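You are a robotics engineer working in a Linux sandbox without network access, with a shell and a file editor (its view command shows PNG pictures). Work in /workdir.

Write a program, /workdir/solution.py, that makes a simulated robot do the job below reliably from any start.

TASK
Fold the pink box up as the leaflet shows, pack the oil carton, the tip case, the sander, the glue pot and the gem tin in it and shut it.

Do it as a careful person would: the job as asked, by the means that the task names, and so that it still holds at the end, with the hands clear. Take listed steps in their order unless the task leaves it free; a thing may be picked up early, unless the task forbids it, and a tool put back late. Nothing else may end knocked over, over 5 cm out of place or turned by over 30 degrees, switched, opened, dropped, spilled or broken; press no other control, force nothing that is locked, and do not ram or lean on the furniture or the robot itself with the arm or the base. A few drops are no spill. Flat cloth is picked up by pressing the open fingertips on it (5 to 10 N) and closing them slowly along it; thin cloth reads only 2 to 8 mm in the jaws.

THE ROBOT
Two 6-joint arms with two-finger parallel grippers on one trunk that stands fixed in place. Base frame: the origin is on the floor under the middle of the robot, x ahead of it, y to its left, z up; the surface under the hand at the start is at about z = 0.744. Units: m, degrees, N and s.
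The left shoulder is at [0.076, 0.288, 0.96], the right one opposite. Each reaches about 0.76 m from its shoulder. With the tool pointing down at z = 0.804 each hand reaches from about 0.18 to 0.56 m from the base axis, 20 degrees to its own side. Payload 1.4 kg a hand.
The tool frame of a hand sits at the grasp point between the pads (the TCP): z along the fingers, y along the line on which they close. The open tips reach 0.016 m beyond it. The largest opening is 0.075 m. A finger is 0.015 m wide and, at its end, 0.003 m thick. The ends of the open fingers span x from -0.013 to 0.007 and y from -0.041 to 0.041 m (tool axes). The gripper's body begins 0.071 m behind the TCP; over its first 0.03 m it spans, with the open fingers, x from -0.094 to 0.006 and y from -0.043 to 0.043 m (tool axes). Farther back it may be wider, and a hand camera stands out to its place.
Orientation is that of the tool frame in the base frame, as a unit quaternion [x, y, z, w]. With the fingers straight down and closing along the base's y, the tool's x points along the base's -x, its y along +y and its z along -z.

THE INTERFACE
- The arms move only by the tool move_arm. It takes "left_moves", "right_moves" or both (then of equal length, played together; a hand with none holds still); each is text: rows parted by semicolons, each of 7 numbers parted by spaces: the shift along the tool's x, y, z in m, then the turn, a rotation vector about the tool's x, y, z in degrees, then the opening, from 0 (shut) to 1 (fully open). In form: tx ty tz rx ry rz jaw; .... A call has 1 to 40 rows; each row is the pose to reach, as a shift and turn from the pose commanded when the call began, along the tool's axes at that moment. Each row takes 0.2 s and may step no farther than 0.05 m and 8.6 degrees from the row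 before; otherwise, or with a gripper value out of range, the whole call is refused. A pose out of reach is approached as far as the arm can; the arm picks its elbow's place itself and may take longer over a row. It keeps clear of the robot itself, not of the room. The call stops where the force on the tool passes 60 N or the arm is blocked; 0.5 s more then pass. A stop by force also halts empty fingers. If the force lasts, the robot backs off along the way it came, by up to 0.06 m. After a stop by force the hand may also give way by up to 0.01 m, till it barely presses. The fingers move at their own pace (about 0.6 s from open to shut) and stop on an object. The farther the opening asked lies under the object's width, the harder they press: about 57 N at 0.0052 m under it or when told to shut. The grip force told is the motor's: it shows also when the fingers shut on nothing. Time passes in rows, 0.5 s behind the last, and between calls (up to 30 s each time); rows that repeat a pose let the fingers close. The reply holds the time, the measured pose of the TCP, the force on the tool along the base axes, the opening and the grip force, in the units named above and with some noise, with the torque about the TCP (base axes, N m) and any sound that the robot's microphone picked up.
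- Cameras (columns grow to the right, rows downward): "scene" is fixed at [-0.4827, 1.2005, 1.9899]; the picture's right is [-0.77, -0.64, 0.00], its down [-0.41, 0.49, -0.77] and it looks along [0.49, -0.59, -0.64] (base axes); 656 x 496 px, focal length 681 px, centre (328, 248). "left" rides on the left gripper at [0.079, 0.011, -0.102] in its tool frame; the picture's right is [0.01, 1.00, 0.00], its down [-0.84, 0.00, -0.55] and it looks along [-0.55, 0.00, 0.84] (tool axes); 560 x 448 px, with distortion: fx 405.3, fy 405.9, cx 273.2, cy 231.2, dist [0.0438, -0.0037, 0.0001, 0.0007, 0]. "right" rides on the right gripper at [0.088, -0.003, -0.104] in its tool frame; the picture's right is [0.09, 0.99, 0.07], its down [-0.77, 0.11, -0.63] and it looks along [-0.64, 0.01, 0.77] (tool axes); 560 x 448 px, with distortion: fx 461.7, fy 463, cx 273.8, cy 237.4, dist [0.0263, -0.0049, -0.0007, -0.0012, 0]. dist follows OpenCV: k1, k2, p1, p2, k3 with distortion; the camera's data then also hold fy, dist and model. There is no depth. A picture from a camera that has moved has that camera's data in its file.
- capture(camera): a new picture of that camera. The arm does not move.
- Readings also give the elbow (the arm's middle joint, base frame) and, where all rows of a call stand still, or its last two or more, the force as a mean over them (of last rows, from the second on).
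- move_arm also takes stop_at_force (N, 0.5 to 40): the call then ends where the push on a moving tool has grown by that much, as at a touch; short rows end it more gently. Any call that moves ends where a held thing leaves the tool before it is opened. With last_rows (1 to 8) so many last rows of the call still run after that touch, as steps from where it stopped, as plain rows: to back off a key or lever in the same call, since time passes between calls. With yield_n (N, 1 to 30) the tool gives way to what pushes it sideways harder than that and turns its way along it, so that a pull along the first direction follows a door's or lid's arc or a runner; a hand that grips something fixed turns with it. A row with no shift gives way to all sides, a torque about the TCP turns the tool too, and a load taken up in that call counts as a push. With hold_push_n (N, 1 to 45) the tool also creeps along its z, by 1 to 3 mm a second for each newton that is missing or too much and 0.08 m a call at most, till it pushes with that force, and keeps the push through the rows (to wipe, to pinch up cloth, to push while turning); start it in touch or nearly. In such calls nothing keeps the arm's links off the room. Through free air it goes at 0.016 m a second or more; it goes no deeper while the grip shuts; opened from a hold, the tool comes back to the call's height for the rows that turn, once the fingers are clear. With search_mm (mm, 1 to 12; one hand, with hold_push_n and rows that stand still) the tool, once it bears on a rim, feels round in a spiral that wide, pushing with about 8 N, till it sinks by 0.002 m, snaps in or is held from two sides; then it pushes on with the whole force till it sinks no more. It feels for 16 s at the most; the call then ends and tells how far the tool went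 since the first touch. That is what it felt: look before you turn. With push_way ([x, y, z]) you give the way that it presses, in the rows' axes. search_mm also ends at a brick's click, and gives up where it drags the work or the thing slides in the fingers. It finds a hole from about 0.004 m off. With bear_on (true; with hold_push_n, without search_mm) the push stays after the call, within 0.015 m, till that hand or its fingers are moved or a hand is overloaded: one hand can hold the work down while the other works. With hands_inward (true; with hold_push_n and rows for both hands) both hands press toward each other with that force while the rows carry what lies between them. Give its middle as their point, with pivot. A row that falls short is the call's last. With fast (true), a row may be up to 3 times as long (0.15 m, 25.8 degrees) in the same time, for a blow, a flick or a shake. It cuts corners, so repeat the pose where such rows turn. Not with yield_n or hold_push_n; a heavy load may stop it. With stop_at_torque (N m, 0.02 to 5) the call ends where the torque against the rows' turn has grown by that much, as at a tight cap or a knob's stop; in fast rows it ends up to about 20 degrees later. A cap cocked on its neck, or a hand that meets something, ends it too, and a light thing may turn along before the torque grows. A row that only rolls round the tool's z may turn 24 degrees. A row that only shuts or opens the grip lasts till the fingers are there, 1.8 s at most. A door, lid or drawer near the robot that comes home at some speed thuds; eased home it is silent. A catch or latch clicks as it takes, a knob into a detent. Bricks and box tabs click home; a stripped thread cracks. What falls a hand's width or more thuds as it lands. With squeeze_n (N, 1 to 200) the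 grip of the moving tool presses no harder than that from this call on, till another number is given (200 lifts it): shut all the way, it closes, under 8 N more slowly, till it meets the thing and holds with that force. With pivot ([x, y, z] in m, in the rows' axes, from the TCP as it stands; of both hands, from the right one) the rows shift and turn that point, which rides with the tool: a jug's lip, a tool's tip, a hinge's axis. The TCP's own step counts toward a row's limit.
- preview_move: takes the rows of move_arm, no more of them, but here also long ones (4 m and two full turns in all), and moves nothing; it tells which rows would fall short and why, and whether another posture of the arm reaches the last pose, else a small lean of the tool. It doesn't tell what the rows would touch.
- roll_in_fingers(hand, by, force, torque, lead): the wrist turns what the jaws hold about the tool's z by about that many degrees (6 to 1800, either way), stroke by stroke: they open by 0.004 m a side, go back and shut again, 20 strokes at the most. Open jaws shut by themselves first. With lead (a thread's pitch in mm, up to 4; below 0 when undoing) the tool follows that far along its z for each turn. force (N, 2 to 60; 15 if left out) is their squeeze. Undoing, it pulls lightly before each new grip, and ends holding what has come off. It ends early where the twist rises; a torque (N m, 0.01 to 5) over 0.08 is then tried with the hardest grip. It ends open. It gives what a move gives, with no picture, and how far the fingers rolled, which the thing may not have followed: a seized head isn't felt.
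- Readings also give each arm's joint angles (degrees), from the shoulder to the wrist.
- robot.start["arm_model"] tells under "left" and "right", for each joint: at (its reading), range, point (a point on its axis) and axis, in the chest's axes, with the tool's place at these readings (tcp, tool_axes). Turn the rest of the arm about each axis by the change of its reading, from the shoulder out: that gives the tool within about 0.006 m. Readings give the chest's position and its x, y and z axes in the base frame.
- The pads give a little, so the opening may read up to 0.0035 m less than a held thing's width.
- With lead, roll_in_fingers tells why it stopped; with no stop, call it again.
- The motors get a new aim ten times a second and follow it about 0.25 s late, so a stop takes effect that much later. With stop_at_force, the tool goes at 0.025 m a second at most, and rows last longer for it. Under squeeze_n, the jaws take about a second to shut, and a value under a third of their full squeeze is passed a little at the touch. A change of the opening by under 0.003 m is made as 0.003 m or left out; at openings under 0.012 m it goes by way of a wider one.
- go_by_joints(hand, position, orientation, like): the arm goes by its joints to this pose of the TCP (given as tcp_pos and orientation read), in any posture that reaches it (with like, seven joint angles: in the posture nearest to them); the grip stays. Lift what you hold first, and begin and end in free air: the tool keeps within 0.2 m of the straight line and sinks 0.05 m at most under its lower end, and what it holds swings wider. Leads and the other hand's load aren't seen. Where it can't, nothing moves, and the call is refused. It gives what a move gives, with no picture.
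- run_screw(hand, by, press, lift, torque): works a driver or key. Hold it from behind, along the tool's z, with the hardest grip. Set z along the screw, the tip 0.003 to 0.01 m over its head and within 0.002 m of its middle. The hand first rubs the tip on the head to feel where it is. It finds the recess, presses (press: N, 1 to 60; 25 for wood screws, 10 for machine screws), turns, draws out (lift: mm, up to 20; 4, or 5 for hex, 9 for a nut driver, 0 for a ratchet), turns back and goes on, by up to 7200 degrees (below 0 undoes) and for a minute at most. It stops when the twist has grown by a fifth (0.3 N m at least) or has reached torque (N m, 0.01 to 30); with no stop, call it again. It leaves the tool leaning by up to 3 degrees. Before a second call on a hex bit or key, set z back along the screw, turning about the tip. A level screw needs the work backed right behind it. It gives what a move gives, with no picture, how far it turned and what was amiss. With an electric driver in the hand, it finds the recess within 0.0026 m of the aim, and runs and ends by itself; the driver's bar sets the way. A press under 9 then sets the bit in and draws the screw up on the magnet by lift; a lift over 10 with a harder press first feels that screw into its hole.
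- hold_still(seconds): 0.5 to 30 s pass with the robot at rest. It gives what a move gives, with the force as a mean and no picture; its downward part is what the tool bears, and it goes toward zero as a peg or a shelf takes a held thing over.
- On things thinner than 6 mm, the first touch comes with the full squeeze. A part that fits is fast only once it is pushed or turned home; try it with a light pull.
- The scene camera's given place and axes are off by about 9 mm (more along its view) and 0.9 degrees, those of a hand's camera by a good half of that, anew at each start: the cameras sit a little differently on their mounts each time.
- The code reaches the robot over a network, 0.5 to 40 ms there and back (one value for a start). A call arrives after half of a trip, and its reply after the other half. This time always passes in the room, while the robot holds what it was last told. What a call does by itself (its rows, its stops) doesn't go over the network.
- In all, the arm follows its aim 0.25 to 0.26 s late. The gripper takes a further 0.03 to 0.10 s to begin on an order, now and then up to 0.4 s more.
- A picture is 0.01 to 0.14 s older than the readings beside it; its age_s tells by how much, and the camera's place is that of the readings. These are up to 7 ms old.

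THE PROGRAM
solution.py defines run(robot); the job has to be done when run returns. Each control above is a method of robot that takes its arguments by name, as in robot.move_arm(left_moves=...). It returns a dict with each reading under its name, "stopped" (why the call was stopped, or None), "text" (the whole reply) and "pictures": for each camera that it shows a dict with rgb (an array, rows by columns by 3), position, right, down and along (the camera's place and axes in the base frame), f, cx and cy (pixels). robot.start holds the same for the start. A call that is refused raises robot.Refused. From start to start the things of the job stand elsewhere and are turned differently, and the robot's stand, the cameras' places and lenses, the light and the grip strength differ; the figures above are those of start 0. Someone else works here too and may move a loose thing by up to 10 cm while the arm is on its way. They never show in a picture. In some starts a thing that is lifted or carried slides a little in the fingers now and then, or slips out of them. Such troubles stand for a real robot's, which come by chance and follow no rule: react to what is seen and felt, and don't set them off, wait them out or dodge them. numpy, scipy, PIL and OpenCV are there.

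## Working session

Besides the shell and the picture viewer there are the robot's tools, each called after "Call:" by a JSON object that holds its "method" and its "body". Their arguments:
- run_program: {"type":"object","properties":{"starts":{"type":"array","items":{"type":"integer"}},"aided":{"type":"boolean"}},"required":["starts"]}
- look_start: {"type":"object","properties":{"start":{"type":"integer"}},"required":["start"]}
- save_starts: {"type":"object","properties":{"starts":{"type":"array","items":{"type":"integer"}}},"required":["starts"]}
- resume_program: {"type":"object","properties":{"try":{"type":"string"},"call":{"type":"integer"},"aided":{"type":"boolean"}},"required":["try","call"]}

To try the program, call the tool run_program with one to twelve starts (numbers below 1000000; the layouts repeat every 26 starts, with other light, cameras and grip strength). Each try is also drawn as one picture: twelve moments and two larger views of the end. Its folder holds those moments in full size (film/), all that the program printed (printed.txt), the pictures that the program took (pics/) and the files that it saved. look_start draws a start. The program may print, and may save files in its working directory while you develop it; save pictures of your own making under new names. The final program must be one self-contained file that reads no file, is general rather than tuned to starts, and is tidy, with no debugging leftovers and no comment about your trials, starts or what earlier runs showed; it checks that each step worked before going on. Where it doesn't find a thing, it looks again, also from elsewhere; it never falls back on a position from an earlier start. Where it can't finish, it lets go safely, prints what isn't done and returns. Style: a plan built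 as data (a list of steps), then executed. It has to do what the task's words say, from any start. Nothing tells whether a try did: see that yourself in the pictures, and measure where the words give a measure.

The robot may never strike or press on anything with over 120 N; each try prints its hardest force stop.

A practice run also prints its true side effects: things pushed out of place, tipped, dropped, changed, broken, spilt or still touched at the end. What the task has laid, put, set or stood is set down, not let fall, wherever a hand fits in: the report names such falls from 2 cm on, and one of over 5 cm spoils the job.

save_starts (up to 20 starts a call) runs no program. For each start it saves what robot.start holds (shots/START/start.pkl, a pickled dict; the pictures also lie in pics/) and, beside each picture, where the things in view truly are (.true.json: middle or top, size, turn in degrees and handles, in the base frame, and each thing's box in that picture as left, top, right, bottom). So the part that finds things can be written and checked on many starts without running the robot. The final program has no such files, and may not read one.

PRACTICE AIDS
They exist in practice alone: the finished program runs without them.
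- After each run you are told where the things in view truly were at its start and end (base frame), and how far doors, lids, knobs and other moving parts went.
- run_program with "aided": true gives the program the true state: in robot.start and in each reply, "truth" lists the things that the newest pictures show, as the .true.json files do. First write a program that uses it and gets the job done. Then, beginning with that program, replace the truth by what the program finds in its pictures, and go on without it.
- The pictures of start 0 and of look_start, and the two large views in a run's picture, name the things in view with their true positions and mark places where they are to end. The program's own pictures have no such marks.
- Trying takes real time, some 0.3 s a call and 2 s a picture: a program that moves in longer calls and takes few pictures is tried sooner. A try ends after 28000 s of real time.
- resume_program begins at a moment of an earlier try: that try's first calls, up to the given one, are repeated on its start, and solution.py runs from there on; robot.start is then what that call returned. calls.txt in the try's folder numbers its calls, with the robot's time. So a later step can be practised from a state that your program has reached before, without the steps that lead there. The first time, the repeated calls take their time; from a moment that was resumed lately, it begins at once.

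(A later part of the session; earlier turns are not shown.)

```bash
cd /workdir; cat dev/x2.py
```

```text
LONG={v:k.replace('pink box ','').replace('lid wing','wing').replace('lid flap','flap') for k,v in SH.items()}
LIM=6
def tbox(b):
    b.frame(); T=b.robot.T
    return Box(b.o+0.0015*Z,T['pink box']['yaw']+90).folded({LONG[k]:T[k]['now'] for k in LONG if k in T})
def up(b,h,dz=0.08):
    a=b.aim[h]; b.go(**{h:[replace(a,force=0*Z),a.shifted(dz*Z)]})
def hold(b,h,u,v,az,tilt,roll,N=20,w=2,over=80):
    b.go(**{h:[b.A([u,v,w+over],az,tilt,roll),b.A([u,v,w+15],az,tilt,roll)]})
    b.go(**{h:b.A([u,v,w],az,tilt,roll,F=[0,0,-3])},speed=0.04)
    b.go(**{h:b.A(b.tip(h),az,tilt,roll,F=[0,0,-N])}); b.rep('hold',[h])
def lift(b,h):
    sg=SIGN[h]; o=OTHER[h]; hd=b.aim[o]
    def H(f): return replace(hd,force=hd.force+b.B@[0,sg*f,0])
    for FH,tl,rises in ((18,8,(10,13,13,13,13,13,13,13,13,13,16,18,18)),(16,22,(10,18,18,18,18))):
        b.frame()
        def Q(v,w,fv=0,fw=0,t=tl,j=0.6): return b.A([0,sg*v,w],-90*sg,t,90*sg,j,[0,-sg*fv,fw],sg)
        b.go(**{h:[Q(153,50),Q(153,15)]}); b.go(**{h:Q(153,0,0,-3)},speed=0.04); w0=b.tip(h)[2]
        b.go(**{h:[Q(146,w0,1,-0.7),Q(142,w0,2.5,-0.7),Q(142,w0,5,-2),Q(142,w0,FH,-4)],o:[H(0),H(0),H(2),H(FH*.6)]},rows=3); b.rep('pushed',[h])
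        b.go(**{h:[Q(142,w0+r,FH) for r in rises]+[Q(135,w0+20,0)],o:[H(FH*.6)]*len(rises)+[H(0)]},speed=0.24); b.rep('lifted',[h])
        b.go(**{h:Q(165,30,0,0,25)},speed=0.1)
    b.go(**{h:[Q(160,8,0,0,30,0),Q(155,6,0,0,30,0)]},speed=0.08,rows=3); b.rep('off',[h])
def arc(b,k,flat,ths,axes,f,j=0,point=TIP,also={}):
    box=tbox(b).folded(also); out=[]
    for th in ths:
        s=box.folded({LONG[k]:th}); out.append(Aim(s.place(LONG[k],np.array(flat)/1000),axes,j,s.frame(LONG[k])[0][:,2]*f,point))
    return out
def grid(*ranges): return [g.ravel() for g in np.meshgrid(*ranges,indexing='ij')]
def leaning(az,tilt,yaw): return attitude(az,tilt,yaw-az)
LEANS=np.array([(az,t) for t in (0,10,20,30,38,45,52,58,65,72) for az in np.linspace(-180,180,min(1+t//2,18),endpoint=False)])
def holder(h,box,spots,N,n,panel='floor',touch=('floor','back wall','lid','front wall','wall top','inner wall')):
    i,l,yaw=grid(range(len(spots)),range(len(LEANS)),range(-180,180,30)); az,tilt=LEANS[l].T
    at=box.place(panel,np.array(spots)/1000)[i]
    return Stroke(h,[Aim(at,leaning(az,tilt,yaw),0,-N*Z)]*n,(tilt/100)**2*0.3,touch)
def sweeper(h,boxes,k,flats,forces,extra,turns=(0,),touch=()):
    i,l,yaw,turn=grid(range(len(flats)),range(len(LEANS)),range(-180,180,20),turns); az,tilt=LEANS[l].T
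    flat=(np.array(flats)/1000)[i]; x,z,r=Arm.FINGER.T; pts=np.vstack([np.c_[x,s*(r-0.001),z] for s in (1,-1)])-TIP; r=np.r_[r,r]
    ol=PANELS[k].outline; aims=[]; worst=0
    for n,(s,f,e) in enumerate(zip(boxes,forces,extra)):
        T=s.frame(k)[0]; ax=leaning(az,tilt,yaw+turn*n/(len(boxes)-1)); loc=pts@np.swapaxes(ax,1,2)@T+flat[:,None]
        ins=((loc>ol.min(0)-0.002)&(loc<ol.max(0)+0.002))[...,:2].all(-1); off=np.where(ins,loc[...,2]+r,0).max(1)+CARD/2
        aims.append(Aim(s.place(k,flat-np.outer(off+e,Z)),ax,0,T[:,2]*f)); worst=np.maximum(worst,off)
    return Stroke(h,aims,(worst/0.04)**2+abs(turn)/600+0.03*i,(k,*touch))
def gripper(h,boxes,k,flats,psis,jaws,psi0,touch=()):
    i,psi,flip=grid(range(len(flats)),psis,(1,-1)); z=rot(Z,psi)@X; y=np.outer(flip,Z)
    local=np.stack([np.cross(y,z),y,z],-1); flat=(np.array(flats)/1000)[i]
    return Stroke(h,[Aim(s.place(k,flat),s.frame(k)[0]@local,j) for s,j in zip(boxes,jaws)],(wrap(psi-psi0)/80)**2+0.03*i,(k,*touch))
def travel(b,box,**aims):
    t=time.time(); r,p=b.P.route(aims,box)
    if p>0.5: print('route price %.1f'%p)
    if not b.travel(r,aims): raise Failed('travel')
def plan(b,boxes,*ss,check=True):
    t=time.time()
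    for c,ways in b.P.ranking(boxes,ss):
        print('plan %.2f (%.1fs)'%(c,time.time()-t),*['%s at %s z %s x %s'%(h[0],S((o[1].at-b.o)@b.B,1000),S(o[1].axes[:,2],1,1),S(o[1].axes[:,0],1,1)) for h,o in ways.items()])
        if c>1 and not check: why(b,boxes,ways,{s.hand:s.touches for s in ss})
        if c>LIM: break
        if not check: return list(ways.values())
        first={h:w[0] for h,w in ways.items()}; r,p=b.P.route(first,boxes[0])
        if p<2 and b.allows(r,ways):
            if not b.travel(r,first): raise Failed('travel')
            return list(ways.values())
        print('  rejected, route %.1f'%p)
    raise Failed('no plan')
def back(a,d): return a.shifted(-d*a.axes[:,2])
def press(b,h,a):
    b.go(**{h:a.shifted(0.012*Z)}); b.go(**{h:replace(a,force=-3*Z)},speed=0.04); b.go(**{h:replace(a,at=b.where(h))})
def setup(robot):
    b=XR(robot); b.P=Planner(b); b.snap('scene','left')
    for h in HANDS: b.aim[h].jaw=min(1,b.gap(h)/0.075)
    b.P.obstacles['board']=Block(rot(Z,-131),np.array([0.444,-0.285,0.74]),np.array([-.06,-.157,0]),np.array([.06,.157,.028]))
    b.P.obstacles['leaflet']=Block(rot(Y,20),np.array([0.56,0.22,0.74]),np.array([0,0,0.]),np.array([.1,.45,.28]))
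    return b
def back(a,d): return a.shifted(-d*a.axes[...,2])
def fold(b,k,h,ths,flats,f,spots,N,backs,wait=4,verbose=False,touch=(),hold_panel='floor',turns=(0,)):
    o=OTHER[h]; box=tbox(b); n=LONG[k]; m=len(ths)
    st=[t if isinstance(t,dict) else {k:t} for t in ths]; st=[st[0]]+st+[st[i] for i in backs]
    boxes=[box.folded({LONG[a]:v for a,v in t.items()}) for t in st]
    s=sweeper(h,boxes,n,flats,[0]+[f]*m+[0]*len(backs),[0.012]+[0]*(m+len(backs)),turns,touch); s.aims=[back(s.aims[0],0.05),*s.aims,back(s.aims[-1],0.05)]; boxes=[boxes[0],*boxes,boxes[-1]]
    g=holder(o,box,spots,N,len(boxes),hold_panel); g.aims[0]=g.aims[0].shifted(0.06*Z)
    A,H=plan(b,boxes,s,g)
    press(b,o,H[1]); b.rep('held',[o]); b.snap(h)
    b.go(**{h:A[1]},speed=0.08)
    follow(b,h,A[3:m+2],f,verbose)
    b.wait(wait); b.snap('scene')
    b.go(**{h:A[m+2:]},speed=0.08); up(b,o,0.06); b.rep('rest',[])
def follow(b,h,A,f0,verbose=False):
    f=f0
    for a in A:
        n=a.force/np.linalg.norm(a.force)
        for t in range(3):
            b.go(**{h:replace(a,force=n*f)},speed=0.07); lag=(a.at-b.where(h,a.point))@n
            if verbose or (a is A[-1] and t==0): b.rep('  cmd %s f%.1f'%(S((a.at-b.o)@b.B,1000),f),[h])
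            f=np.clip(f+lag*200,0,f0*2+1)
            if lag<0.005: break
def relocate(b,h,x,y,t,lift=0.004):
    box=tbox(b); n=h+' side'; sg=SIGN[h]; new=replace(box,origin=np.array([x,y,box.origin[2]]),turn=t); boxes=[box]*3+[new]*3
    s=gripper(h,boxes,n,[(0,sg*118,0)],-90*sg+np.arange(-40,41,10),[0.4,0.4,0,0,0.4,0.4],-90*sg,(h+' front ear',h+' back ear'))
    for i in (0,-1): s.aims[i]=back(s.aims[i],0.06)
    A,=plan(b,boxes,s); b.go(**{h:A[1]},speed=0.08); b.go(**{h:A[2]},rows=5); b.rep('grip %.4f'%b.gap(h),[h])
    b.go(**{h:[A[2].shifted(lift*Z),A[3].shifted(lift*Z),A[3]]},speed=0.06); b.go(**{h:A[4]},rows=3); b.go(**{h:A[5]}); b.snap('scene'); b.rep('moved',[])
def pitch(b,h,degs):
    box=tbox(b); n=h+' side'; sg=SIGN[h]
    for d in degs:
        box=tbox(b); e=np.sign(d)
        s=gripper(h,[box]*2,n,[(0,sg*112,0)],-90*sg+np.arange(-40,41,10),[0.4,0],-90*sg,(h+' front ear',h+' back ear')); g=s.aims[1]; c=box.place('floor',[e*0.077,0,0])
        def T(t): R=rot(b.B[:,1],t); return Aim(c+(g.at-c)@R.T,R@g.axes,0,-2*Z)
        s.aims=[back(s.aims[0],0.05),*s.aims,T(d/2),T(d)]
        s.touches=tuple(PANELS)
        A,=plan(b,[box]*5,s); b.go(**{h:A[1]},speed=0.08); b.go(**{h:A[2]},rows=5); b.rep('grip %.4f'%b.gap(h),[h])
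        for a in A[3:]: b.go(**{h:a},speed=0.05); b.rep('pitch',[h])
        b.wait(3); b.snap('scene',OTHER[h]); b.go(**{h:[A[3],A[2]]},speed=0.05); b.go(**{h:A[1]},rows=3); b.go(**{h:A[0]}); b.rep('rest',[])
def wallstroke(h,box,path):
    v,lean,yaw,flip=grid((-20,0,20),range(-45,46,15),(-15,0,15),(90,-90)); B=rot(Z,box.turn); aims=[]
    for du,w,tilt,j,fu,fw,*k in path:
        ax=B@rot(Z,yaw)@rot(Y,-tilt)@rot(X,lean)@rot(Z,flip)@DOWN
        at=box.place('floor',np.c_[0*v+du-76.5,v,0*v+w]/1000); far=ax[:,:,1]*np.sign(ax[:,:,1]@B[:,0])[:,None]
        aims.append(Aim(at-far*j/2000*(k[0] if k else 1),ax,j/75,B@[fu,0,fw]))
    return Stroke(h,aims,(lean/90)**2+(yaw/40)**2+(v/80)**2,('front wall','wall top','inner wall','floor','left front ear','right front ear'))
def side(b,h,F=18):
    sg=SIGN[h]; k=h[0].upper()+'S'; lift(b,h); ax=b.aim[h].axes
    if b.ang(k)<12: raise Failed
    p=[0,sg*133,-4]
    b.go(**{h:arc(b,k,p,[15],ax,0)+arc(b,k,p,[45,70,90,110,130],ax,5)+arc(b,k,p,[148],ax,F)},speed=0.06); b.wait(8); b.rep('peak',[h])
    b.go(**{h:arc(b,k,[0,sg*135,-4],[135,110,90,70],ax,0)},speed=0.08); up(b,h); up(b,OTHER[h]); b.rep('rest',[])
def bender(h,boxes,k,flats,psis,jaws,lags,forces,psi0,touch=()):
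    i,psi,flip,keep=grid(range(len(flats)),psis,(1,-1),(1,0.5)); z=rot(Z,psi)@X; y=np.outer(flip,Z)
    local=np.stack([np.cross(y,z),y,z],-1); flat=(np.array(flats)/1000)[i]; hinge=np.cross(PANELS[k].way,Z); aims=[]
    for s,j,lag,f in zip(boxes,jaws,lags,forces):
        T=s.frame(k)[0]; R=T@rot(hinge,-lag*keep); at=s.place(k,flat)
        if lag: at=at+R[:,:,2]*(j*OPENING/2-0.002)-np.outer(0.01*abs(np.sin(np.radians(lag*keep))),T[:,2])
        aims.append(Aim(at,R@local,j,T[:,2]*f))
    return Stroke(h,aims,(wrap(psi-psi0)/80)**2+0.03*i+0.1*keep,(k,*touch))
def ear(b,k,h=None,box=None,peak=122,check=True):
    sg=1 if k[0]=='L' else -1; e=1 if k[1]=='B' else -1; n=LONG[k]; sd=LONG[k[0]+'S']; h=h or HANDS[sg<0]; o=OTHER[h]; box=box or tbox(b); a0=box.angles[n]; s0=box.angles[sd]
    rows=[(a0,s0,.45,0,0),(a0,s0,.45,0,0),(a0,s0,0,0,0),(25,84,0,0,0),(60,84,0,0,0),(65,85,.5,5,0),(85,88,.5,25,1.5),(105,90,.5,45,1.5),(peak,92,.5,peak-60,1.5),(85,84,.5,25,0),(50,84,.5,1,0),(50,84,.5,1,0)]
    th,ss,jaws,lags,fs=zip(*rows); boxes=[box.folded({n:t,sd:s}) for t,s in zip(th,ss)]
    s=bender(h,boxes,n,[(e*114,sg*124,0)],-90*sg+np.arange(-40,41,10),jaws,lags,fs,-90*sg)
    for i in (0,-1): s.aims[i]=back(s.aims[i],0.055)
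    g=holder(o,box,[(u,v,1.5) for u in (-50,0,50) for v in (-60,0,60)],15,len(boxes)); g.aims[0]=g.aims[0].shifted(0.06*Z)
    A,H=plan(b,boxes,s,g,check=check)
    if not check: return
    press(b,o,H[1]); b.snap(h); b.go(**{h:A[1]},speed=0.08); b.go(**{h:A[2]},rows=4)
    b.go(**{h:A[3:5]},speed=0.06); b.rep('rolled %.4f'%b.gap(h),[h]); b.go(**{h:A[5]},rows=3)
    follow(b,h,A[6:9],1.5); b.wait(4); b.snap('scene'); b.go(**{h:A[9:]},speed=0.08); up(b,o,0.06); b.rep('rest',[])
def clamp(h,box,us,N,n):
    sg=SIGN[h]; k=h+' side'; s=gripper(h,[box]*3+[box.folded({k:90})]*(n-3),k,[(u,sg*120,0) for u in us],-90*sg+np.arange(-40,41,10),[.35,.35]+[0]*(n-2),-90*sg,(h+' front ear',h+' back ear'))
    s.aims[0]=back(s.aims[0],0.06); s.aims[4:]=[replace(s.aims[4],force=-N*Z)]*(n-4); return s
def runpath(b,h,PATH,N=15,snap=(),box=None,quiet=0,lifts={}):
    off=box; box=box or tbox(b); o=OTHER[h]
    s=wallstroke(h,box,PATH); g=clamp(o,box,(10,0),N,len(PATH))
    if off: c,w=b.P.ranking([box]+[box.folded({'front wall':90,'wall top':90,'inner wall':90})]*(len(PATH)-1),[s,g])[0]; print('%.2f'%c,[S(a[1].axes[:,2],1,1)+' x '+S(a[1].axes[:,0],1,1) for a in w.values()]); return c>1 and why(b,[box]*40,w)
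    A,H=plan(b,[box]+[box.folded({'front wall':90,'wall top':90,'inner wall':90})]*(len(PATH)-1),s,g); b.go(**{o:H[1:5]},speed=0.08,rows=4); b.snap('scene',h); extra=0
    new=tbox(b); R=rot(Z,new.turn-box.turn); A=[replace(a,at=new.origin+R@(a.at-box.origin),axes=R@a.axes) for a in A]
    for i,(a,p) in enumerate(zip(A[1:],PATH[1:])):
        if i+1 in lifts: b.go(**{o:H[3].shifted(lifts[i+1]*Z) if lifts[i+1] else H[4]},speed=0.06,rows=3)
        extra*=0.7*(p[5]<=-4); b.go(**{h:replace(a,force=a.force-extra*Z)},speed=0.06,rows=3+5*(len(p)>7),**({"squeeze_n":p[7]} if len(p)>7 else {})); i<quiet or b.rep(S([p[0]-76.5,p[1]])+' g%.1f'%(b.gap(h)*1000),[h])
        if p[5]<=-4 and len(p)<8:
            for t in range(8):
                lag=b.where(h)[2]-a.at[2]
                if lag<0.004: break
                extra=min(extra+lag*400,18); b.go(**{h:replace(a,force=a.force-extra*Z)},rows=3)
            if t and i>=quiet: b.rep('   %d extra %.0f g%.1f'%(t,extra,b.gap(h)*1000),[h])
        if i+1 in snap: b.snap('scene',h)
    b.go(**{o:[H[3],replace(H[3],jaw=.35),H[0]]},speed=0.08,rows=3); b.snap('scene','left'); b.rep('end',[])
def E(fw,wt,iw,tilt,j,fn,fu=0,r=31,off=0):
    d=lambda t: np.array([-np.cos(np.radians(t)),np.sin(np.radians(t))]); t=fw+wt+iw
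    p=48*d(fw)+6.7*d(fw+wt)+r*d(t)-(1.5+off)*d(t+90); f=fn*d(t+90)
    return (p[0]-3*(t<170),p[1],tilt,j,f[0]+fu,f[1])
def still(b,h,n):
    a=b.aim[h]; return Stroke(h,[replace(a,at=np.array([a.at]*12),axes=np.array([a.axes]*12))]*n,np.zeros(12),tuple(PANELS))
def raise_lid(b,h='right',box=None,check=True,H=0.05,peak=62):
    o=OTHER[h]; sg=SIGN[h]; box=box or tbox(b); hi=replace(box,origin=box.origin+H*Z); k=h+' wing'
    F=lambda t,l=0: box.folded({'back wall':t,'lid':l})
    boxes=[box,box,box,hi,hi,hi,F(18),F(18),F(35,10),F(60,10),F(88,12),F(91,35),F(91,peak),F(75,45),F(50,35),F(50,35)]
    g=gripper(o,boxes,'front wall',[(-103,-sg*v,3) for v in (52,30,0)],np.arange(-60,61,10),[.45,.45]+[0]*12+[.45,.45],0,('wall top','inner wall','left front ear','right front ear'))
    g.aims[7:13]=[replace(a,force=-12*Z) for a in g.aims[7:13]]
    s=sweeper(h,[hi]*3+boxes[3:],k,[(u,sg*100,0) for u in (230,200)],[0]*6+[1,2,4,2,2,4,3,0,0,0],[.035]*5+[.03]+[0]*10,(0,))
    for i in (0,1,2,3,-1): s.aims[i]=back(s.aims[i],0.07)
    for i in (0,-1): g.aims[i]=back(g.aims[i],0.06)
    A,G=plan(b,boxes,s,g,check=check)
    if not check: return
    for i in range(1,len(A)):
        b.go(**{h:A[i],o:G[i]},speed=0.08,rows=4)
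        if i in (3,5,7,8,9,10,11,12): b.snap('scene'); b.rep('%d'%i,[h])
        if i==3: b.snap(h)
        if i==12: b.wait(4)
    b.snap('scene'); b.rep('rest',[])
def grips(k):
    sg=1 if k[0]=='L' else -1
    if k=='FL': return [(281,v,0) for v in (0,30,-30,55,-55)],180,70
    if k[1]=='W': return [(u,sg*105,0) for u in (215,235,195)],-90*sg,40
    return [((1 if k[1]=='B' else -1)*114,sg*124,0)],-90*sg,40
def floorhold(o,box,n,N=15):
    g=holder(o,box,[(u,v,1.5) for u in (-40,0,40) for v in (-60,-30,0,30,60)],N,n,touch=('floor',)+tuple(k for k in ('back wall','front wall') if box.angles[k]<15)); g.aims[0]=g.aims[0].shifted(0.07*Z); return g
def roll(b,k,h,peak,lid1=None,box=None,check=True):
    o=OTHER[h]; box=box or tbox(b); n=LONG[k]; a0=box.angles[n]; rest=0.58*peak+2; bw=0; bw1=lid1 or 0
    ths=[a0,a0,a0,*np.linspace(a0,peak,5)[1:],(peak+rest)/2,rest,rest,rest]; bws=[bw]*3+[*np.linspace(bw,bw1,5)[1:],bw1,bw,bw,bw]; jaws=[.45,.45]+[0]*7+[.4,.4]
    boxes=[box.folded({n:t,'back wall':box.angles['back wall']-w/2,'lid':box.angles['lid']-w/2}) for t,w in zip(ths,bws)]; flats,p0,dp=grips(k)
    s=gripper(h,boxes,n,flats,p0+np.arange(-dp,dp+1,10),jaws,p0,('lid',))
    for i in (0,-1): s.aims[i]=back(s.aims[i],0.055)
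    A,H=plan(b,boxes,s,floorhold(o,box,len(boxes)),check=check)
    if not check: return
    press(b,o,H[1]); b.snap(h); b.go(**{h:A[1]},speed=0.08); b.go(**{h:A[2]},rows=4)
    b.go(**{h:A[3:7]},speed=0.06,rows=4); b.wait(4); b.rep('rolled %.4f'%b.gap(h),[h]); b.go(**{h:A[7:9]},speed=0.06); b.go(**{h:A[9]},rows=3); b.go(**{h:A[10]}); up(b,o,0.07); b.rep('rest',[])
def crimper(h,box,k,rows,r):
    n=LONG[k]; P=PANELS[n]; flats,p0,dp=grips(k); i,psi,flip=grid(range(len(flats)),p0+np.arange(-dp,dp+1,10),(1,-1)); z=rot(Z,psi)@X; y=np.outer(flip,Z)
    local=np.stack([np.cross(y,z),y,z],-1); flat=(np.array(flats)/1000)[i]; t=np.cross(P.way,Z); flat=flat-np.outer((flat-P.crease)@P.way,P.way)
    zz=np.arange(16,-44,-2.); edge=np.r_[np.c_[6+0*zz,0*zz,zz],np.c_[-8-0.82*(16-zz),0*zz,zz]]/1000-TIP; pts=edge@np.swapaxes(local,1,2); al=(pts+flat[:,None])@t; ol=P.outline@t
    lead=np.where((al>ol.min())&(al<ol.max()),pts@P.way,1).min(1); T=box.frame(P.parent)[0]; aims=[]
    for th,gap,f,off in rows:
        c,s=np.cos(np.radians(th)),np.sin(np.radians(th)); e=off+0.0015
        yy=r*s-e*c-gap/2 if gap else 0.003
        aims.append(Aim(box.place(P.parent,flat+np.outer(r*c+e*s-lead,P.way)+yy*Z),T@local,gap/OPENING,-f*T@P.way))
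    return Stroke(h,aims,(wrap(psi-p0)/80)**2+0.03*i,(n,P.parent))
def crimp(b,k,h,hold=0,box=None,check=True):
    o=OTHER[h]; box=box or tbox(b); n=LONG[k]; a0=box.angles[n]; r,f=(0.032,1.5) if 'ear' in n else (0.024,7); g=r+0.014
    rows=[(a0,g,0,.012),(a0,g,0,.012),(a0,g,0,0),((a0+95)/2,g,f*.7,0),(95,g,f,0),(125,g,f*1.2,0),(150,0,f*.5,0),(140,g,0,0),(110,g,0,0),(80,g,0,.005),(80,g,0,.005)]
    s=crimper(h,box,k,rows,r); boxes=[box.folded({n:x[0]}) for x in rows]
    for i in (0,-1): s.aims[i]=back(s.aims[i],0.055 if 'ear' in n else 0.02)
    A,H=plan(b,boxes,s,floorhold(o,box,len(boxes),15 if 'ear' in n else 22),check=check)
    if not check: return
    press(b,o,H[1]); b.snap(h); b.go(**{h:A[1]},speed=0.08)
    for a in A[3:6]: b.go(**{h:a},speed=0.05); b.rep('push',[h])
    b.snap(h); b.go(**{h:A[6]},rows=4+5*hold); b.rep('pinch %.4f'%b.gap(h),[h]); b.go(**{h:A[7]},rows=2); b.go(**{h:A[8:]},speed=0.08); up(b,o,0.07); b.rep('rest',[])
def wallhold(o,box,n,N=8):
    g=gripper(o,[box]*n,'front wall',[(-103,SIGN[o]*v,3) for v in (52,30,0)],np.arange(-60,61,10),[.45,.45]+[0]*(n-2),0,('wall top','inner wall','left front ear','right front ear'))
    g.aims[3:]=[replace(a,force=-N*Z) for a in g.aims[3:]]; g.aims[0]=back(g.aims[0],0.06); return g
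def work(b,k,h,rows,wall=True,box=None,check=True):
    o=OTHER[h]; box=box or tbox(b); n=LONG[k]; boxes=[box]*3+[box.folded({LONG[a]:v for a,v in r.items() if a in LONG}) for r in rows]; boxes+=[boxes[-1]]*2; flats,p0,dp=grips(k)
    s=gripper(h,boxes,n,flats,p0+np.arange(-dp,dp+1,10),[.6,.6]+[0]*(len(rows)+1)+[.4,.4],p0,('lid',))
    for i in (0,-1): s.aims[i]=back(s.aims[i],0.055)
    A,H=plan(b,boxes,s,wallhold(o,box,len(boxes)),check=check)
    if not check: return
    b.go(**{o:H[1:4]},speed=0.08,rows=4); b.snap(h); b.go(**{h:A[1]},speed=0.08); b.go(**{h:A[2]},rows=4); b.rep('grip %.4f'%b.gap(h),[h])
    for a,r in zip(A[3:],rows):
        b.go(**{h:a},speed=0.06,rows=4)
        if 'wait' in r: b.wait(r['wait']); b.snap('scene'); b.rep(str(r),[h])
    b.go(**{h:A[-2]},rows=3); b.go(**{h:A[-1]}); b.go(**{o:H[2::-1]},speed=0.08,rows=3); b.snap('scene'); b.rep('rest',[])
def over(b):
    travel(b,tbox(b),left=b.A([-90,30,210],0,0),right=b.A([0,-250,150],70,20)); b.snap('left','scene'); b.rep('over',[])
def crimper3(h,boxes,k,rows,r,gammas):
    n=LONG[k]; P=PANELS[n]; flats,p0,dp=grips(k); i,psi,flip,gam=grid(range(len(flats)),p0+np.arange(-60,61,10),(1,-1),gammas); z=rot(Z,psi)@X; y=np.outer(flip,Z)
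    local=np.stack([np.cross(y,z),y,z],-1); flat=(np.array(flats)/1000)[i]; t=np.cross(P.way,Z); flat=flat-np.outer((flat-P.crease)@P.way,P.way); aims=[]
    for box,(th,g,fore,aft,f) in zip(boxes,rows):
        T=box.frame(P.parent)[0]; c,s=np.cos(np.radians(th)),np.sin(np.radians(th)); R=rot(t,gam*g); e=0.0015; C=R@Z
        gap=(r*s-e*c+e)/C[:,2]; jaw=0 if fore is None else min(gap.mean()+fore+aft,OPENING)
        at=flat+(r*c+e*s)*P.way+(r*s-e*c)*Z-C*(gap/2+(aft-fore)/2)[:,None] if jaw else flat-0.022*P.way+0.002*Z
        aims.append(Aim(box.place(P.parent,at),T@R@local,jaw/OPENING,-f*T@P.way))
    return Stroke(h,aims,(wrap(psi-p0)/80)**2+0.03*i+(gam-min(gammas))/25,(n,P.parent))
def crimp3(b,k,h,hold=0,box=None,check=True,total=112,hd=floorhold):
    o=OTHER[h]; box=box or tbox(b); n=LONG[k]; a0=box.angles[n]; r=0.034
    rows=[(80,.6,.02,.02,0),(80,.7,.02,.02,0),(76,1,.02,0,0),(76,1,0,0,0),(92,.85,0,0,2),(108,.6,0,0,3),(125,.3,0,0,3),(168,.1,None,0,0),(125,0,.005,.005,0),(100,0,.01,.005,0),(90,0,.01,.02,0),(90,0,.01,.02,0)]
    bw,l=box.angles['back wall'],box.angles['lid']; d=(total-bw-l)/2
    boxes=[box.folded({n:a0 if i<3 else x[0],'back wall':bw+d*s,'lid':l+d*s}) for i,(x,s) in enumerate(zip(rows,(0,0,1,1,1,1,.8,.5,.2,0,0,0)))]
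    s=crimper3(h,boxes,k,rows,r,(-38,-32))
    for i in (0,-1): s.aims[i]=s.aims[i].shifted(0.04*boxes[i].frame('lid')[0]@PANELS[n].way)
    A,H=plan(b,boxes,s,hd(o,box,len(boxes),15),check=check)
    if not check: return
    if hd is floorhold: press(b,o,H[1])
    else: b.go(**{o:H[1:5]},speed=0.08,rows=4)
    b.snap(h)
    for a in A[1:7]: b.go(**{h:a},speed=0.05,rows=3); b.snap(h); b.rep('push g%.0f'%(1000*b.gap(h)),[h])
    b.go(**{h:A[7]},rows=4+5*hold); b.rep('pinch %.4f'%b.gap(h),[h]); ok=b.gap(h)>.0035; b.go(**{h:A[8]},rows=2); b.go(**{h:A[9:]},speed=0.08)
    if hd is floorhold: up(b,o,0.07)
    else: b.go(**{o:H[2::-1]},speed=0.08,rows=3)
    b.snap('scene'); b.rep('rest',[]); return ok
def sidehold(o,box,n,N): return clamp(o,box,(0,-25,25),N,n)
SEED={}
def tbox(b):
    b.frame(); T=b.robot.T; fr=b.robot.fresh; box=Box(b.o+0.0015*Z,T['pink box']['yaw']+90).folded({LONG[k]:v for k,v in SEED.items()}).folded({LONG[k]:T[k]['now'] for k in LONG if k in T})
    C={k:c for k,c in dict(LID=(.1965,0,0),FL=(.287,0,0),RW=(.196,-.1105,0),LW=(.196,.1105,0)).items() if k in fr}
    if C and not {'BW','LID'}<=fr and box.angles['lid']>5:
        F=lambda x: box.folded({'back wall':x[0],'lid':x[1]})
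        r=least_squares(lambda x: np.r_[np.ravel([F(x).place(LONG[k],c)-T[k]['centre'] for k,c in C.items()])*1000,[(x[i]-T[k]['now']) for i,k in enumerate(('BW','LID')) if k in fr]],[45,45]); box=F(r.x); print('  fit',S(r.x),'%.1f'%r.cost)
    return box
```

```bash
cd /workdir; cat dev/e28.py dev/mk.sh dev/show.sh; echo ----; cat dev/L0.py
```

```text
HIDE+=['LS','RS','LFE','RFE','FW','WT','IW','LBE','RBE','RW']
SEED.update(LS=90,RS=90,LFE=90,RFE=90,LBE=90,RBE=90,FW=90,WT=90,IW=90,BW=37,LID=44,RW=90,LW=63,FL=63)
def run(robot):
    b=setup(robot)
    crimp2(b,'LW','left',3,fwd=.009) or crimp2(b,'LW','left',3,fwd=.016)
    over(b); crimp2(b,'FL','left',7,fwd=.009) or crimp2(b,'FL','left',7,fwd=.018)
    over(b)
cd /workdir; cat src/[a-e]_*.py dev/x1.py "$@" dev/tail.py > solution.py; python3 -m py_compile solution.py
cd /workdir; date; R=$(ls -d runs/* | tail -1); echo $R; cat $R/log.txt;  python3 dev/mont.py tmp/a.png ${1:-4} ${2:-0.7} $(ls $R/pics/*.png | grep -v 000_ | tail -${3:-12})
----
import numpy as np, cv2, json, pickle, time
from scipy.spatial.transform import Rotation as Rot, Slerp
from PIL import Image
np.set_printoptions(precision=4, suppress=True, linewidth=200)
DOWN = np.array([[-1.,0,0],[0,1,0],[0,0,-1]])
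def rot(axis, deg):
    a = {'x':[1,0,0],'y':[0,1,0],'z':[0,0,1]}.get(axis) if isinstance(axis,str) else axis
    a = np.asarray(a,float)
    return Rot.from_rotvec(a/np.linalg.norm(a)*np.radians(deg)).as_matrix()
class Bot:
    def __init__(s, robot):
        s.r = robot; s.last = robot.start
        s.cmd = {h:[np.array(s.last[h+'_tcp_pos']), Rot.from_quat(s.last[h+'_orientation']).as_matrix(), min(1,s.last[h+'_gripper_width']/0.075)] for h in ('left','right')}
    def pose(s,h):
        return np.array(s.last[h+'_tcp_pos']), Rot.from_quat(s.last[h+'_orientation']).as_matrix()
    def move(s, step=0.04, ang=8, nmin=1, **kw):
        tg = {h:kw.pop(h) for h in ('left','right') if h in kw}
        n = nmin
        for h,(p,R,j) in tg.items():
            p0,R0,j0 = s.cmd[h]
            n = max(n, int(np.ceil(np.linalg.norm(np.array(p)-p0)/step)), int(np.ceil(np.degrees(Rot.from_matrix(R0.T@R).magnitude())/ang)))
        paths = {}
        for h,(p,R,j) in tg.items():
            p0,R0,j0 = s.cmd[h]; rv = Rot.from_matrix(R0.T@R).as_rotvec()
            paths[h] = [(p0+(np.array(p)-p0)*k/n, R0@Rot.from_rotvec(rv*k/n).as_matrix(), j) for k in range(1,n+1)]
        return s.play(paths, **kw)
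    def play(s, paths, **kw):
        n = len(next(iter(paths.values())))
        for i in range(0,n,40):
            a = {}
            for h,P in paths.items():
                p0,R0,_ = s.cmd[h]
                a[h+'_moves'] = '; '.join(' '.join('%.5f'%v for v in [*(R0.T@(p-p0)), *np.degrees(Rot.from_matrix(R0.T@R).as_rotvec()), j]) for p,R,j in P[i:i+40])
            s.last = s.r.move_arm(**a, **kw)
            for h,P in paths.items(): s.cmd[h] = list(P[i:i+40][-1])
            ex=[l for l in s.last['text'].split('\n') if l.split(':')[0] not in s.r.start and 'joints allow' not in l and 'stops so far' not in l]
            if ex: print('  !!',*ex)
            for h in paths:
                if h+' hand out of reach' in s.last['text']: s.cmd[h][:2] = s.pose(h)
            if s.last['stopped']:
                print('STOPPED', s.last['stopped'])
                for h in paths: s.cmd[h][:2] = s.pose(h)
                break
        return s.last
class Kin:
    IDX = [0,1,3,4,5,6]
    def __init__(s, start, h):
        m = start['arm_model'][h]; C = np.array(start['chest axes']).T; c = np.array(start['chest position'])
        s.at = np.array(m['at'])[s.IDX]; s.rng = np.array(m['range'])[s.IDX]
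        s.pt = np.array(m['point'])[s.IDX]@C.T + c
        ax = np.array(m['axis'])[s.IDX]@C.T; s.ax = ax/np.linalg.norm(ax,axis=1)[:,None]
        s.tcp = C@np.array(m['tcp'])+c; s.R = Rot.from_matrix(C@np.array(m['tool_axes']).T).as_matrix()
        s.K = np.array([np.cross(np.eye(3),a) for a in s.ax]); s.K2 = s.K@s.K
    def fk(s,q,full=False):
        R=np.eye(3); t=np.zeros(3); P=[];A=[]
        d=np.radians(np.asarray(q)-s.at)
        for i in range(6):
            P.append(R@s.pt[i]+t); A.append(R@s.ax[i])
            Ri=np.eye(3)+np.sin(d[i])*s.K[i]+(1-np.cos(d[i]))*s.K2[i]
            t=t+R@(s.pt[i]-Ri@s.pt[i]); R=R@Ri
        p=R@s.tcp+t
        return (p,R@s.R,np.array(P),np.array(A)) if full else (p,R@s.R)
    def ik(s,p,R,q0=None):
        q=np.array(s.at if q0 is None else q0,float)
        for it in range(60):
            pp,RR,P,A=s.fk(q,True)
            e=np.r_[np.asarray(p)-pp,0.2*Rot.from_matrix(R@RR.T).as_rotvec()]
            if np.linalg.norm(e)<1e-4: break
            J=np.r_[np.cross(A,pp-P).T,0.2*A.T]
            dq=np.degrees(np.linalg.solve(J.T@J+1e-5*np.eye(6),J.T@e))
            q=np.clip(q+dq*min(1,20/np.abs(dq).max()),s.rng[:,0],s.rng[:,1])
        return q,np.linalg.norm(e)
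class Cam:
    def __init__(s,pic):
        s.rgb=pic['rgb']; s.p=np.array(pic['position'],float)
        s.R=Rot.from_matrix(np.array([pic['right'],pic['down'],pic['along']]).T).as_matrix()
        s.K=np.array([[pic['f'],0,pic['cx']],[0,pic.get('fy',pic['f']),pic['cy']],[0,0,1.]]); s.d=np.array(pic.get('dist',np.zeros(5)),float)
    def proj(s,P):
        c=(np.asarray(P)-s.p)@s.R; z=np.maximum(c[...,2],1e-3); x=c[...,0]/z; y=c[...,1]/z
        r2=np.minimum(x*x+y*y,2); k1,k2,p1,p2,k3=s.d; g=1+r2*(k1+r2*(k2+r2*k3))
        return np.stack([s.K[0,0]*(x*g+2*p1*x*y+p2*(r2+2*x*x))+s.K[0,2], s.K[1,1]*(y*g+p1*(r2+2*y*y)+2*p2*x*y)+s.K[1,2]],-1)
    def ray(s,px):
        n=cv2.undistortPoints(np.asarray(px,float).reshape(-1,1,2),s.K,s.d).reshape(-1,2)
        return np.c_[n,np.ones(len(n))]@s.R.T
    def on(s,px,z):
        r=s.ray(px); return s.p+r*((z-s.p[2])/r[:,2])[:,None]
def boxframe(truth):
    t=[t for t in truth if t['name']=='pink box'][0]
    return np.array(t['centre']),rot('z',t['yaw']+90)
def rectify(cam,o,B,res=0.0005,z=0.0015,U=(-0.21,0.33),V=(-0.17,0.17)):
    u,v=np.meshgrid(np.arange(*U,res),np.arange(V[1],V[0],-res))
    px=cam.proj(np.stack([u,v,0*u+z],-1)@B.T+o).astype(np.float32)
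    return cv2.remap(cam.rgb,px[...,0],px[...,1],cv2.INTER_CUBIC)
from scipy.optimize import least_squares
from scipy.ndimage import map_coordinates
HALF=[(-179,0),(-179,37),(-182,39),(-182,68),(-179,70),(-179,93),(-131,93),(-131,98.5),(-131,134),(-116,143),(-76,143),(-73,145),(73,145),(76,143),(113,143),(127.5,134),(127.5,98.5),(128,94),(135,107),(150,119),(170,128),(256,128),(268,92),(268,84),(306,74),(306,0)]
SLOT=[(-73.5,36),(-68.5,36),(-68.5,71),(-73.5,71),(-73.5,36)]
def edge_pts(half=None,slot=None,step=4):
    P=[];N=[];I=[];k=0
    for line in (half or HALF,slot or SLOT):
        for a,b in zip(line[:-1],line[1:]):
            a=np.array(a,float);b=np.array(b,float);L=np.linalg.norm(b-a);k+=1
            if L<4.5: continue
            n=max(1,int(L/step)); t=(np.arange(n)+.5)/n; d=(b-a)/L
            for sg in (1,-1):
                P+=list((a+np.outer(t,b-a))*[1,sg]); N+=[np.array([-d[1],d[0]*sg])]*n; I+=[(k-1,x) for x in t]
    P=np.array(P);N=np.array(N)
    return np.c_[P,np.full(len(P),1.5)]/1000,np.c_[N,np.zeros(len(N))],np.array(I)
def pink(rgb):
    f=rgb.astype(np.float32); return cv2.GaussianBlur((f[...,0]+f[...,2])/2-f[...,1],(0,0),0.8)
def fingers(rgb):
    m=(cv2.GaussianBlur(rgb,(0,0),1).max(2)<95).astype(np.uint8)
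    return cv2.dilate(cv2.morphologyEx(m,cv2.MORPH_OPEN,np.ones((11,11))),np.ones((13,13)))
def fit(cam,o,B,E=None):
    P,N,I=E or edge_pts(); P=P@B.T+o; N=N@B.T; F=pink(cam.rgb); M=fingers(cam.rgb); H,W=F.shape
    p0,R0=cam.p.copy(),cam.R.copy(); x=np.zeros(6)
    def setx(x): cam.p=p0+x[:3]; cam.R=Rot.from_rotvec(x[3:]).as_matrix()@R0
    for rad in (40,30,20,12,8,5,4,4):
        a=cam.proj(P); t=cam.proj(P+np.cross([0,0,1],N)*1e-3)-a; n=np.c_[t[:,1],-t[:,0]]; n/=np.linalg.norm(n,axis=1)[:,None]+1e-9
        n*=np.sign(np.sum(n*(cam.proj(P+N*1e-3)-a),1))[:,None]
        ok=(a[:,0]>4)&(a[:,0]<W-5)&(a[:,1]>4)&(a[:,1]<H-5)&(((P-cam.p)@cam.R)[:,2]>0.02)
        s=np.arange(-rad,rad+.1,.5); S=a[:,None]+n[:,None]*s[None,:,None]
        f=map_coordinates(F,[S[...,1],S[...,0]],order=1,mode='nearest'); m=map_coordinates(M,[S[...,1],S[...,0]],order=0,cval=1)
        g=np.zeros_like(f); g[:,3:-3]=f[:,:-6]-f[:,6:]; g[m>0]=0
        k=np.argmax(g*np.exp(-.5*(s/rad)**2),1); ok&=g[np.arange(len(k)),k]>9
        tgt=(a+n*s[k][:,None])[ok]
        def res(x):
            setx(x); return np.r_[np.sum((cam.proj(P[ok])-tgt)*n[ok],1),x[:3]/0.02,x[3:]/0.1]
        r=least_squares(res,x,loss='cauchy',f_scale=rad/5,x_scale=[.01]*3+[.03]*3); x=r.x; e=res(x)[:-6]
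    on=cam.on(tgt,P[0,2])
    return x,e,I[ok],np.sum((on-P[ok])*N[ok],1)*1000,(on-o)@B*1000
def draw(cam,o,B):
    im=cam.rgb.copy()
    for a in cam.proj(edge_pts()[0]@B.T+o):
        if np.abs(a).max()<2000: cv2.circle(im,tuple(np.round(a).astype(int)),1,(0,0,255),-1)
    return im
```

```bash
cd /workdir; cat dev/S.py dev/O.py tmp/o3.py; echo; cat dev/e12.py; echo ---; cat dev/e23.py; echo ---; cat dev/e25.py; echo ---; cat dev/e26.py
```

```text
import glob,pickle,json,re,sys
for _f in sorted(glob.glob('/workdir/src/*.py')): exec(compile(open(_f).read(),_f,'exec'))
from PIL import Image
np.set_printoptions(precision=3, suppress=True, linewidth=200)
def start(s): return pickle.load(open(f'/workdir/shots/{s}/start.pkl','rb'))
def truth(s):
    T={}
    for f in glob.glob(f'/workdir/shots/{s}/pics/*.true.json'): T.update({t['name']:t for t in json.load(open(f))['things']})
    return T
import sys,os; sys.path.insert(0,'/workdir/dev')
exec(open('/workdir/dev/S.py').read()); os.chdir('/workdir/tmp')
exec(open('/workdir/dev/x1.py').read().replace("file=_f,","")); exec(open('/workdir/dev/x2.py').read())
class Fake: start={**start(15),'truth':list(truth(15).values())}; Refused=Exception
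def fake(x,y,t,**ang):
    b=XR(Fake); b.P=Planner(b); b.o=np.array([x,y,0.74]); b.B=rot(Z,t)
    return b,Box(b.o+0.0015*Z,t).folded({LONG[k]:v for k,v in ang.items()})
def tryplan(tag,*a):
    builtins.print(tag,end=' ')
    try: return plan(*a,check=False)
    except Failed: pass
def why(b,boxes,ways,touches={}):
    B={}
    for h,w in ways.items():
        arm=b.arm[h]; out=[]; B[h]=[]
        for a,box in zip(w,boxes):
            q,room=arm.inverse(*a.pose); bl=arm.balls(q,a.jaw); B[h].append(bl); cl=b.P.clearance(bl,box,touches.get(h,tuple(PANELS))); J=np.minimum(q-arm.limits[:,0],arm.limits[:,1]-q)
            out.append((room,J.argmin()+1 if abs(J.min()-room)<1e-6 else 0,cl.min()*1000,cl.argmin(),1000*min((k.distance(bl)-Arm.RADII).min() for k in b.P.BODY)))
        o=np.array(out); i,k,m=o[:,0].argmin(),o[:,2].argmin(),o[:,4].argmin()
        builtins.print('   ',h,'room %.0f J%d @%d'%(o[i,0],o[i,1],i),'clear %.0f ball%d @%d'%(o[k,2],o[k,3],k),'body %.0f @%d'%(o[m,4],m))
    if len(B)>1: g=b.P.gap(*map(np.array,B.values())); builtins.print('    gap %.0f @%d'%(g.min()*1000,g.argmin()))
exec(open('/workdir/dev/O.py').read())
LIM=1000
F=dict(LS=90,RS=90,LFE=90,RFE=90,LBE=90,RBE=90,FW=90,WT=90,IW=90)
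b,box=fake(.385,.129,6,**F,BW=38,LID=43)
for k,h in (('RW','right'),('LW','left'),('FL','left'),('FL','right')):
    for hd in (floorhold,sidehold):
        builtins.print(k,hd.__name__,end=' '); crimp3(b,k,h,box=box.folded({LONG[k]:63}),check=False,hd=hd,total=110)
    box=box.folded({LONG[k]:90})

def run(robot):
    b=setup(robot); A=b.A
    b.go(right=A([0,-170,100],0,0,0),left=A([0,60,100],0,0)); b.snap('scene')
    hold(b,'left',0,0,-90,25,90,25); b.snap('scene'); side(b,'right')
    b.go(left=A([0,200,100],0,0))
    hold(b,'right',0,0,70,45,-70,20); b.snap('scene'); side(b,'left')
    spots=[(u,v,1.5) for u in (-50,0,50) for v in (-60,0,60)]
    travel(b,tbox(b),left=b.A([-130,30,190],0,0),right=b.A([0,-250,120],70,20)); b.snap('left','scene')
    for k in ('LFE','LBE','RFE','RBE'):
        sg=1 if k[0]=='L' else -1; e=1 if k[1]=='B' else -1; S_=k[0]+'S'
        fold(b,k,HANDS[sg<0],[{k:b.ang(k)}]+[{k:t,S_:90} for t in range(5,126,20) if t>b.ang(k)+10],[(e*116,sg*126,0)],2,spots,15,(-2,-3,-4))
    travel(b,tbox(b),right=b.A([0,-250,120],70,20)); b.snap('scene')
    relocate(b,'left',0.465,0.06,0); pitch(b,'left',(-45,))
    travel(b,tbox(b),left=b.A([-130,30,190],0,0)); b.snap('left','scene'); b.rep('end')
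---
def run(robot):
    b=setup(robot)
    for k,t in (('LFE',0),('LBE',1),('RFE',0),('RBE',3)):
        h=HANDS[k[0]=='R']; roll(b,k,h,65); crimp(b,k,h,t); HIDE.append(k)
    HIDE.clear(); b.snap('scene','left'); b.rep('end',[])
---
HIDE+=['LBE','RBE','LS','LFE','RFE']
def G(t,f,d,tilt=12): return (-102.5*np.cos(np.radians(t))+2+d*np.tan(np.radians(tilt)),102.5*np.sin(np.radians(t))-d,tilt,45,f,0,-1)
PATH=[(-118,70,18,45,0,0,-1),(-116,3,18,45,0,0,-1),(-100,1,18,45,1,0,-1),(-95,1,18,45,3,0,-1),G(12,6,18,18),G(20,7,18,18),G(30,7,18,18),G(45,4,18,18),G(60,3,18,15),G(75,2,20,15),G(88,2,24,15),G(60,0,24,15),G(35,0,15,15),
E(45,0,0,20,0,0,off=20),E(45,0,0,20,0,1),E(65,2,2,20,0,2),E(85,5,5,20,0,3),E(91,14,12,20,0,5),E(91,30,14,20,20,5),E(91,50,12,20,40,4),E(91,70,12,20,55,5,2),E(91,90,12,20,55,6,2),E(91,110,12,20,55,8,3),
(10,28,0,0,0,0,0,200),(3,27,0,0,0,0,0,200),(3,27,0,0,0,0,0,200)]+[(3,27,18,0,0,0,0,200),(3,27,0,22,0,0,0,200),(3,27,-14,22,0,0,0,200),(3,27,-14,0,0,0,0,200)]*2+[(3,25,0,75,0,0,0),(3,90,0,75,0,0,0)]
def run(robot):
    b=setup(robot); runpath(b,'right',PATH,quiet=0,lifts={1:0.04,4:0},snap=(1,3))
---
HIDE+=['LBE','RBE','LS','LFE','RFE']
PATH=[(-85,100,20,0,0,0),E(45,0,0,20,0,0,off=20),E(45,0,0,20,0,1),E(65,2,2,20,0,2),E(85,5,5,20,0,3),E(91,14,12,20,0,5),E(91,30,14,20,20,5),E(91,50,12,20,40,4),E(91,70,12,15,55,5,2),E(91,90,12,10,55,6,2),E(91,100,22,5,55,8,3),
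(10,27,0,0,0,0,0,200),(5,27,0,0,0,0,0,200),(3,27,14,0,0,0,0,200)]+[(3,27,0,0,0,-3,0,200),(3,27,-18,0,0,-3,0,200),(3,27,0,22,0,0,0,200),(3,27,14,22,0,0,0,200),(3,27,14,0,0,0,0,200)]*2+[(3,27,-12,0,0,-3,0,200),(3,25,0,75,0,0,0),(3,90,0,75,0,0,0)]
def run(robot):
    b=setup(robot); runpath(b,'right',PATH,quiet=9)
    HIDE[:]=['LS','RS','LFE','RFE','FW','WT','IW']
    if 'click' in b.heard: relocate(b,'left',0.335,0.13,0); raise_lid(b)
```

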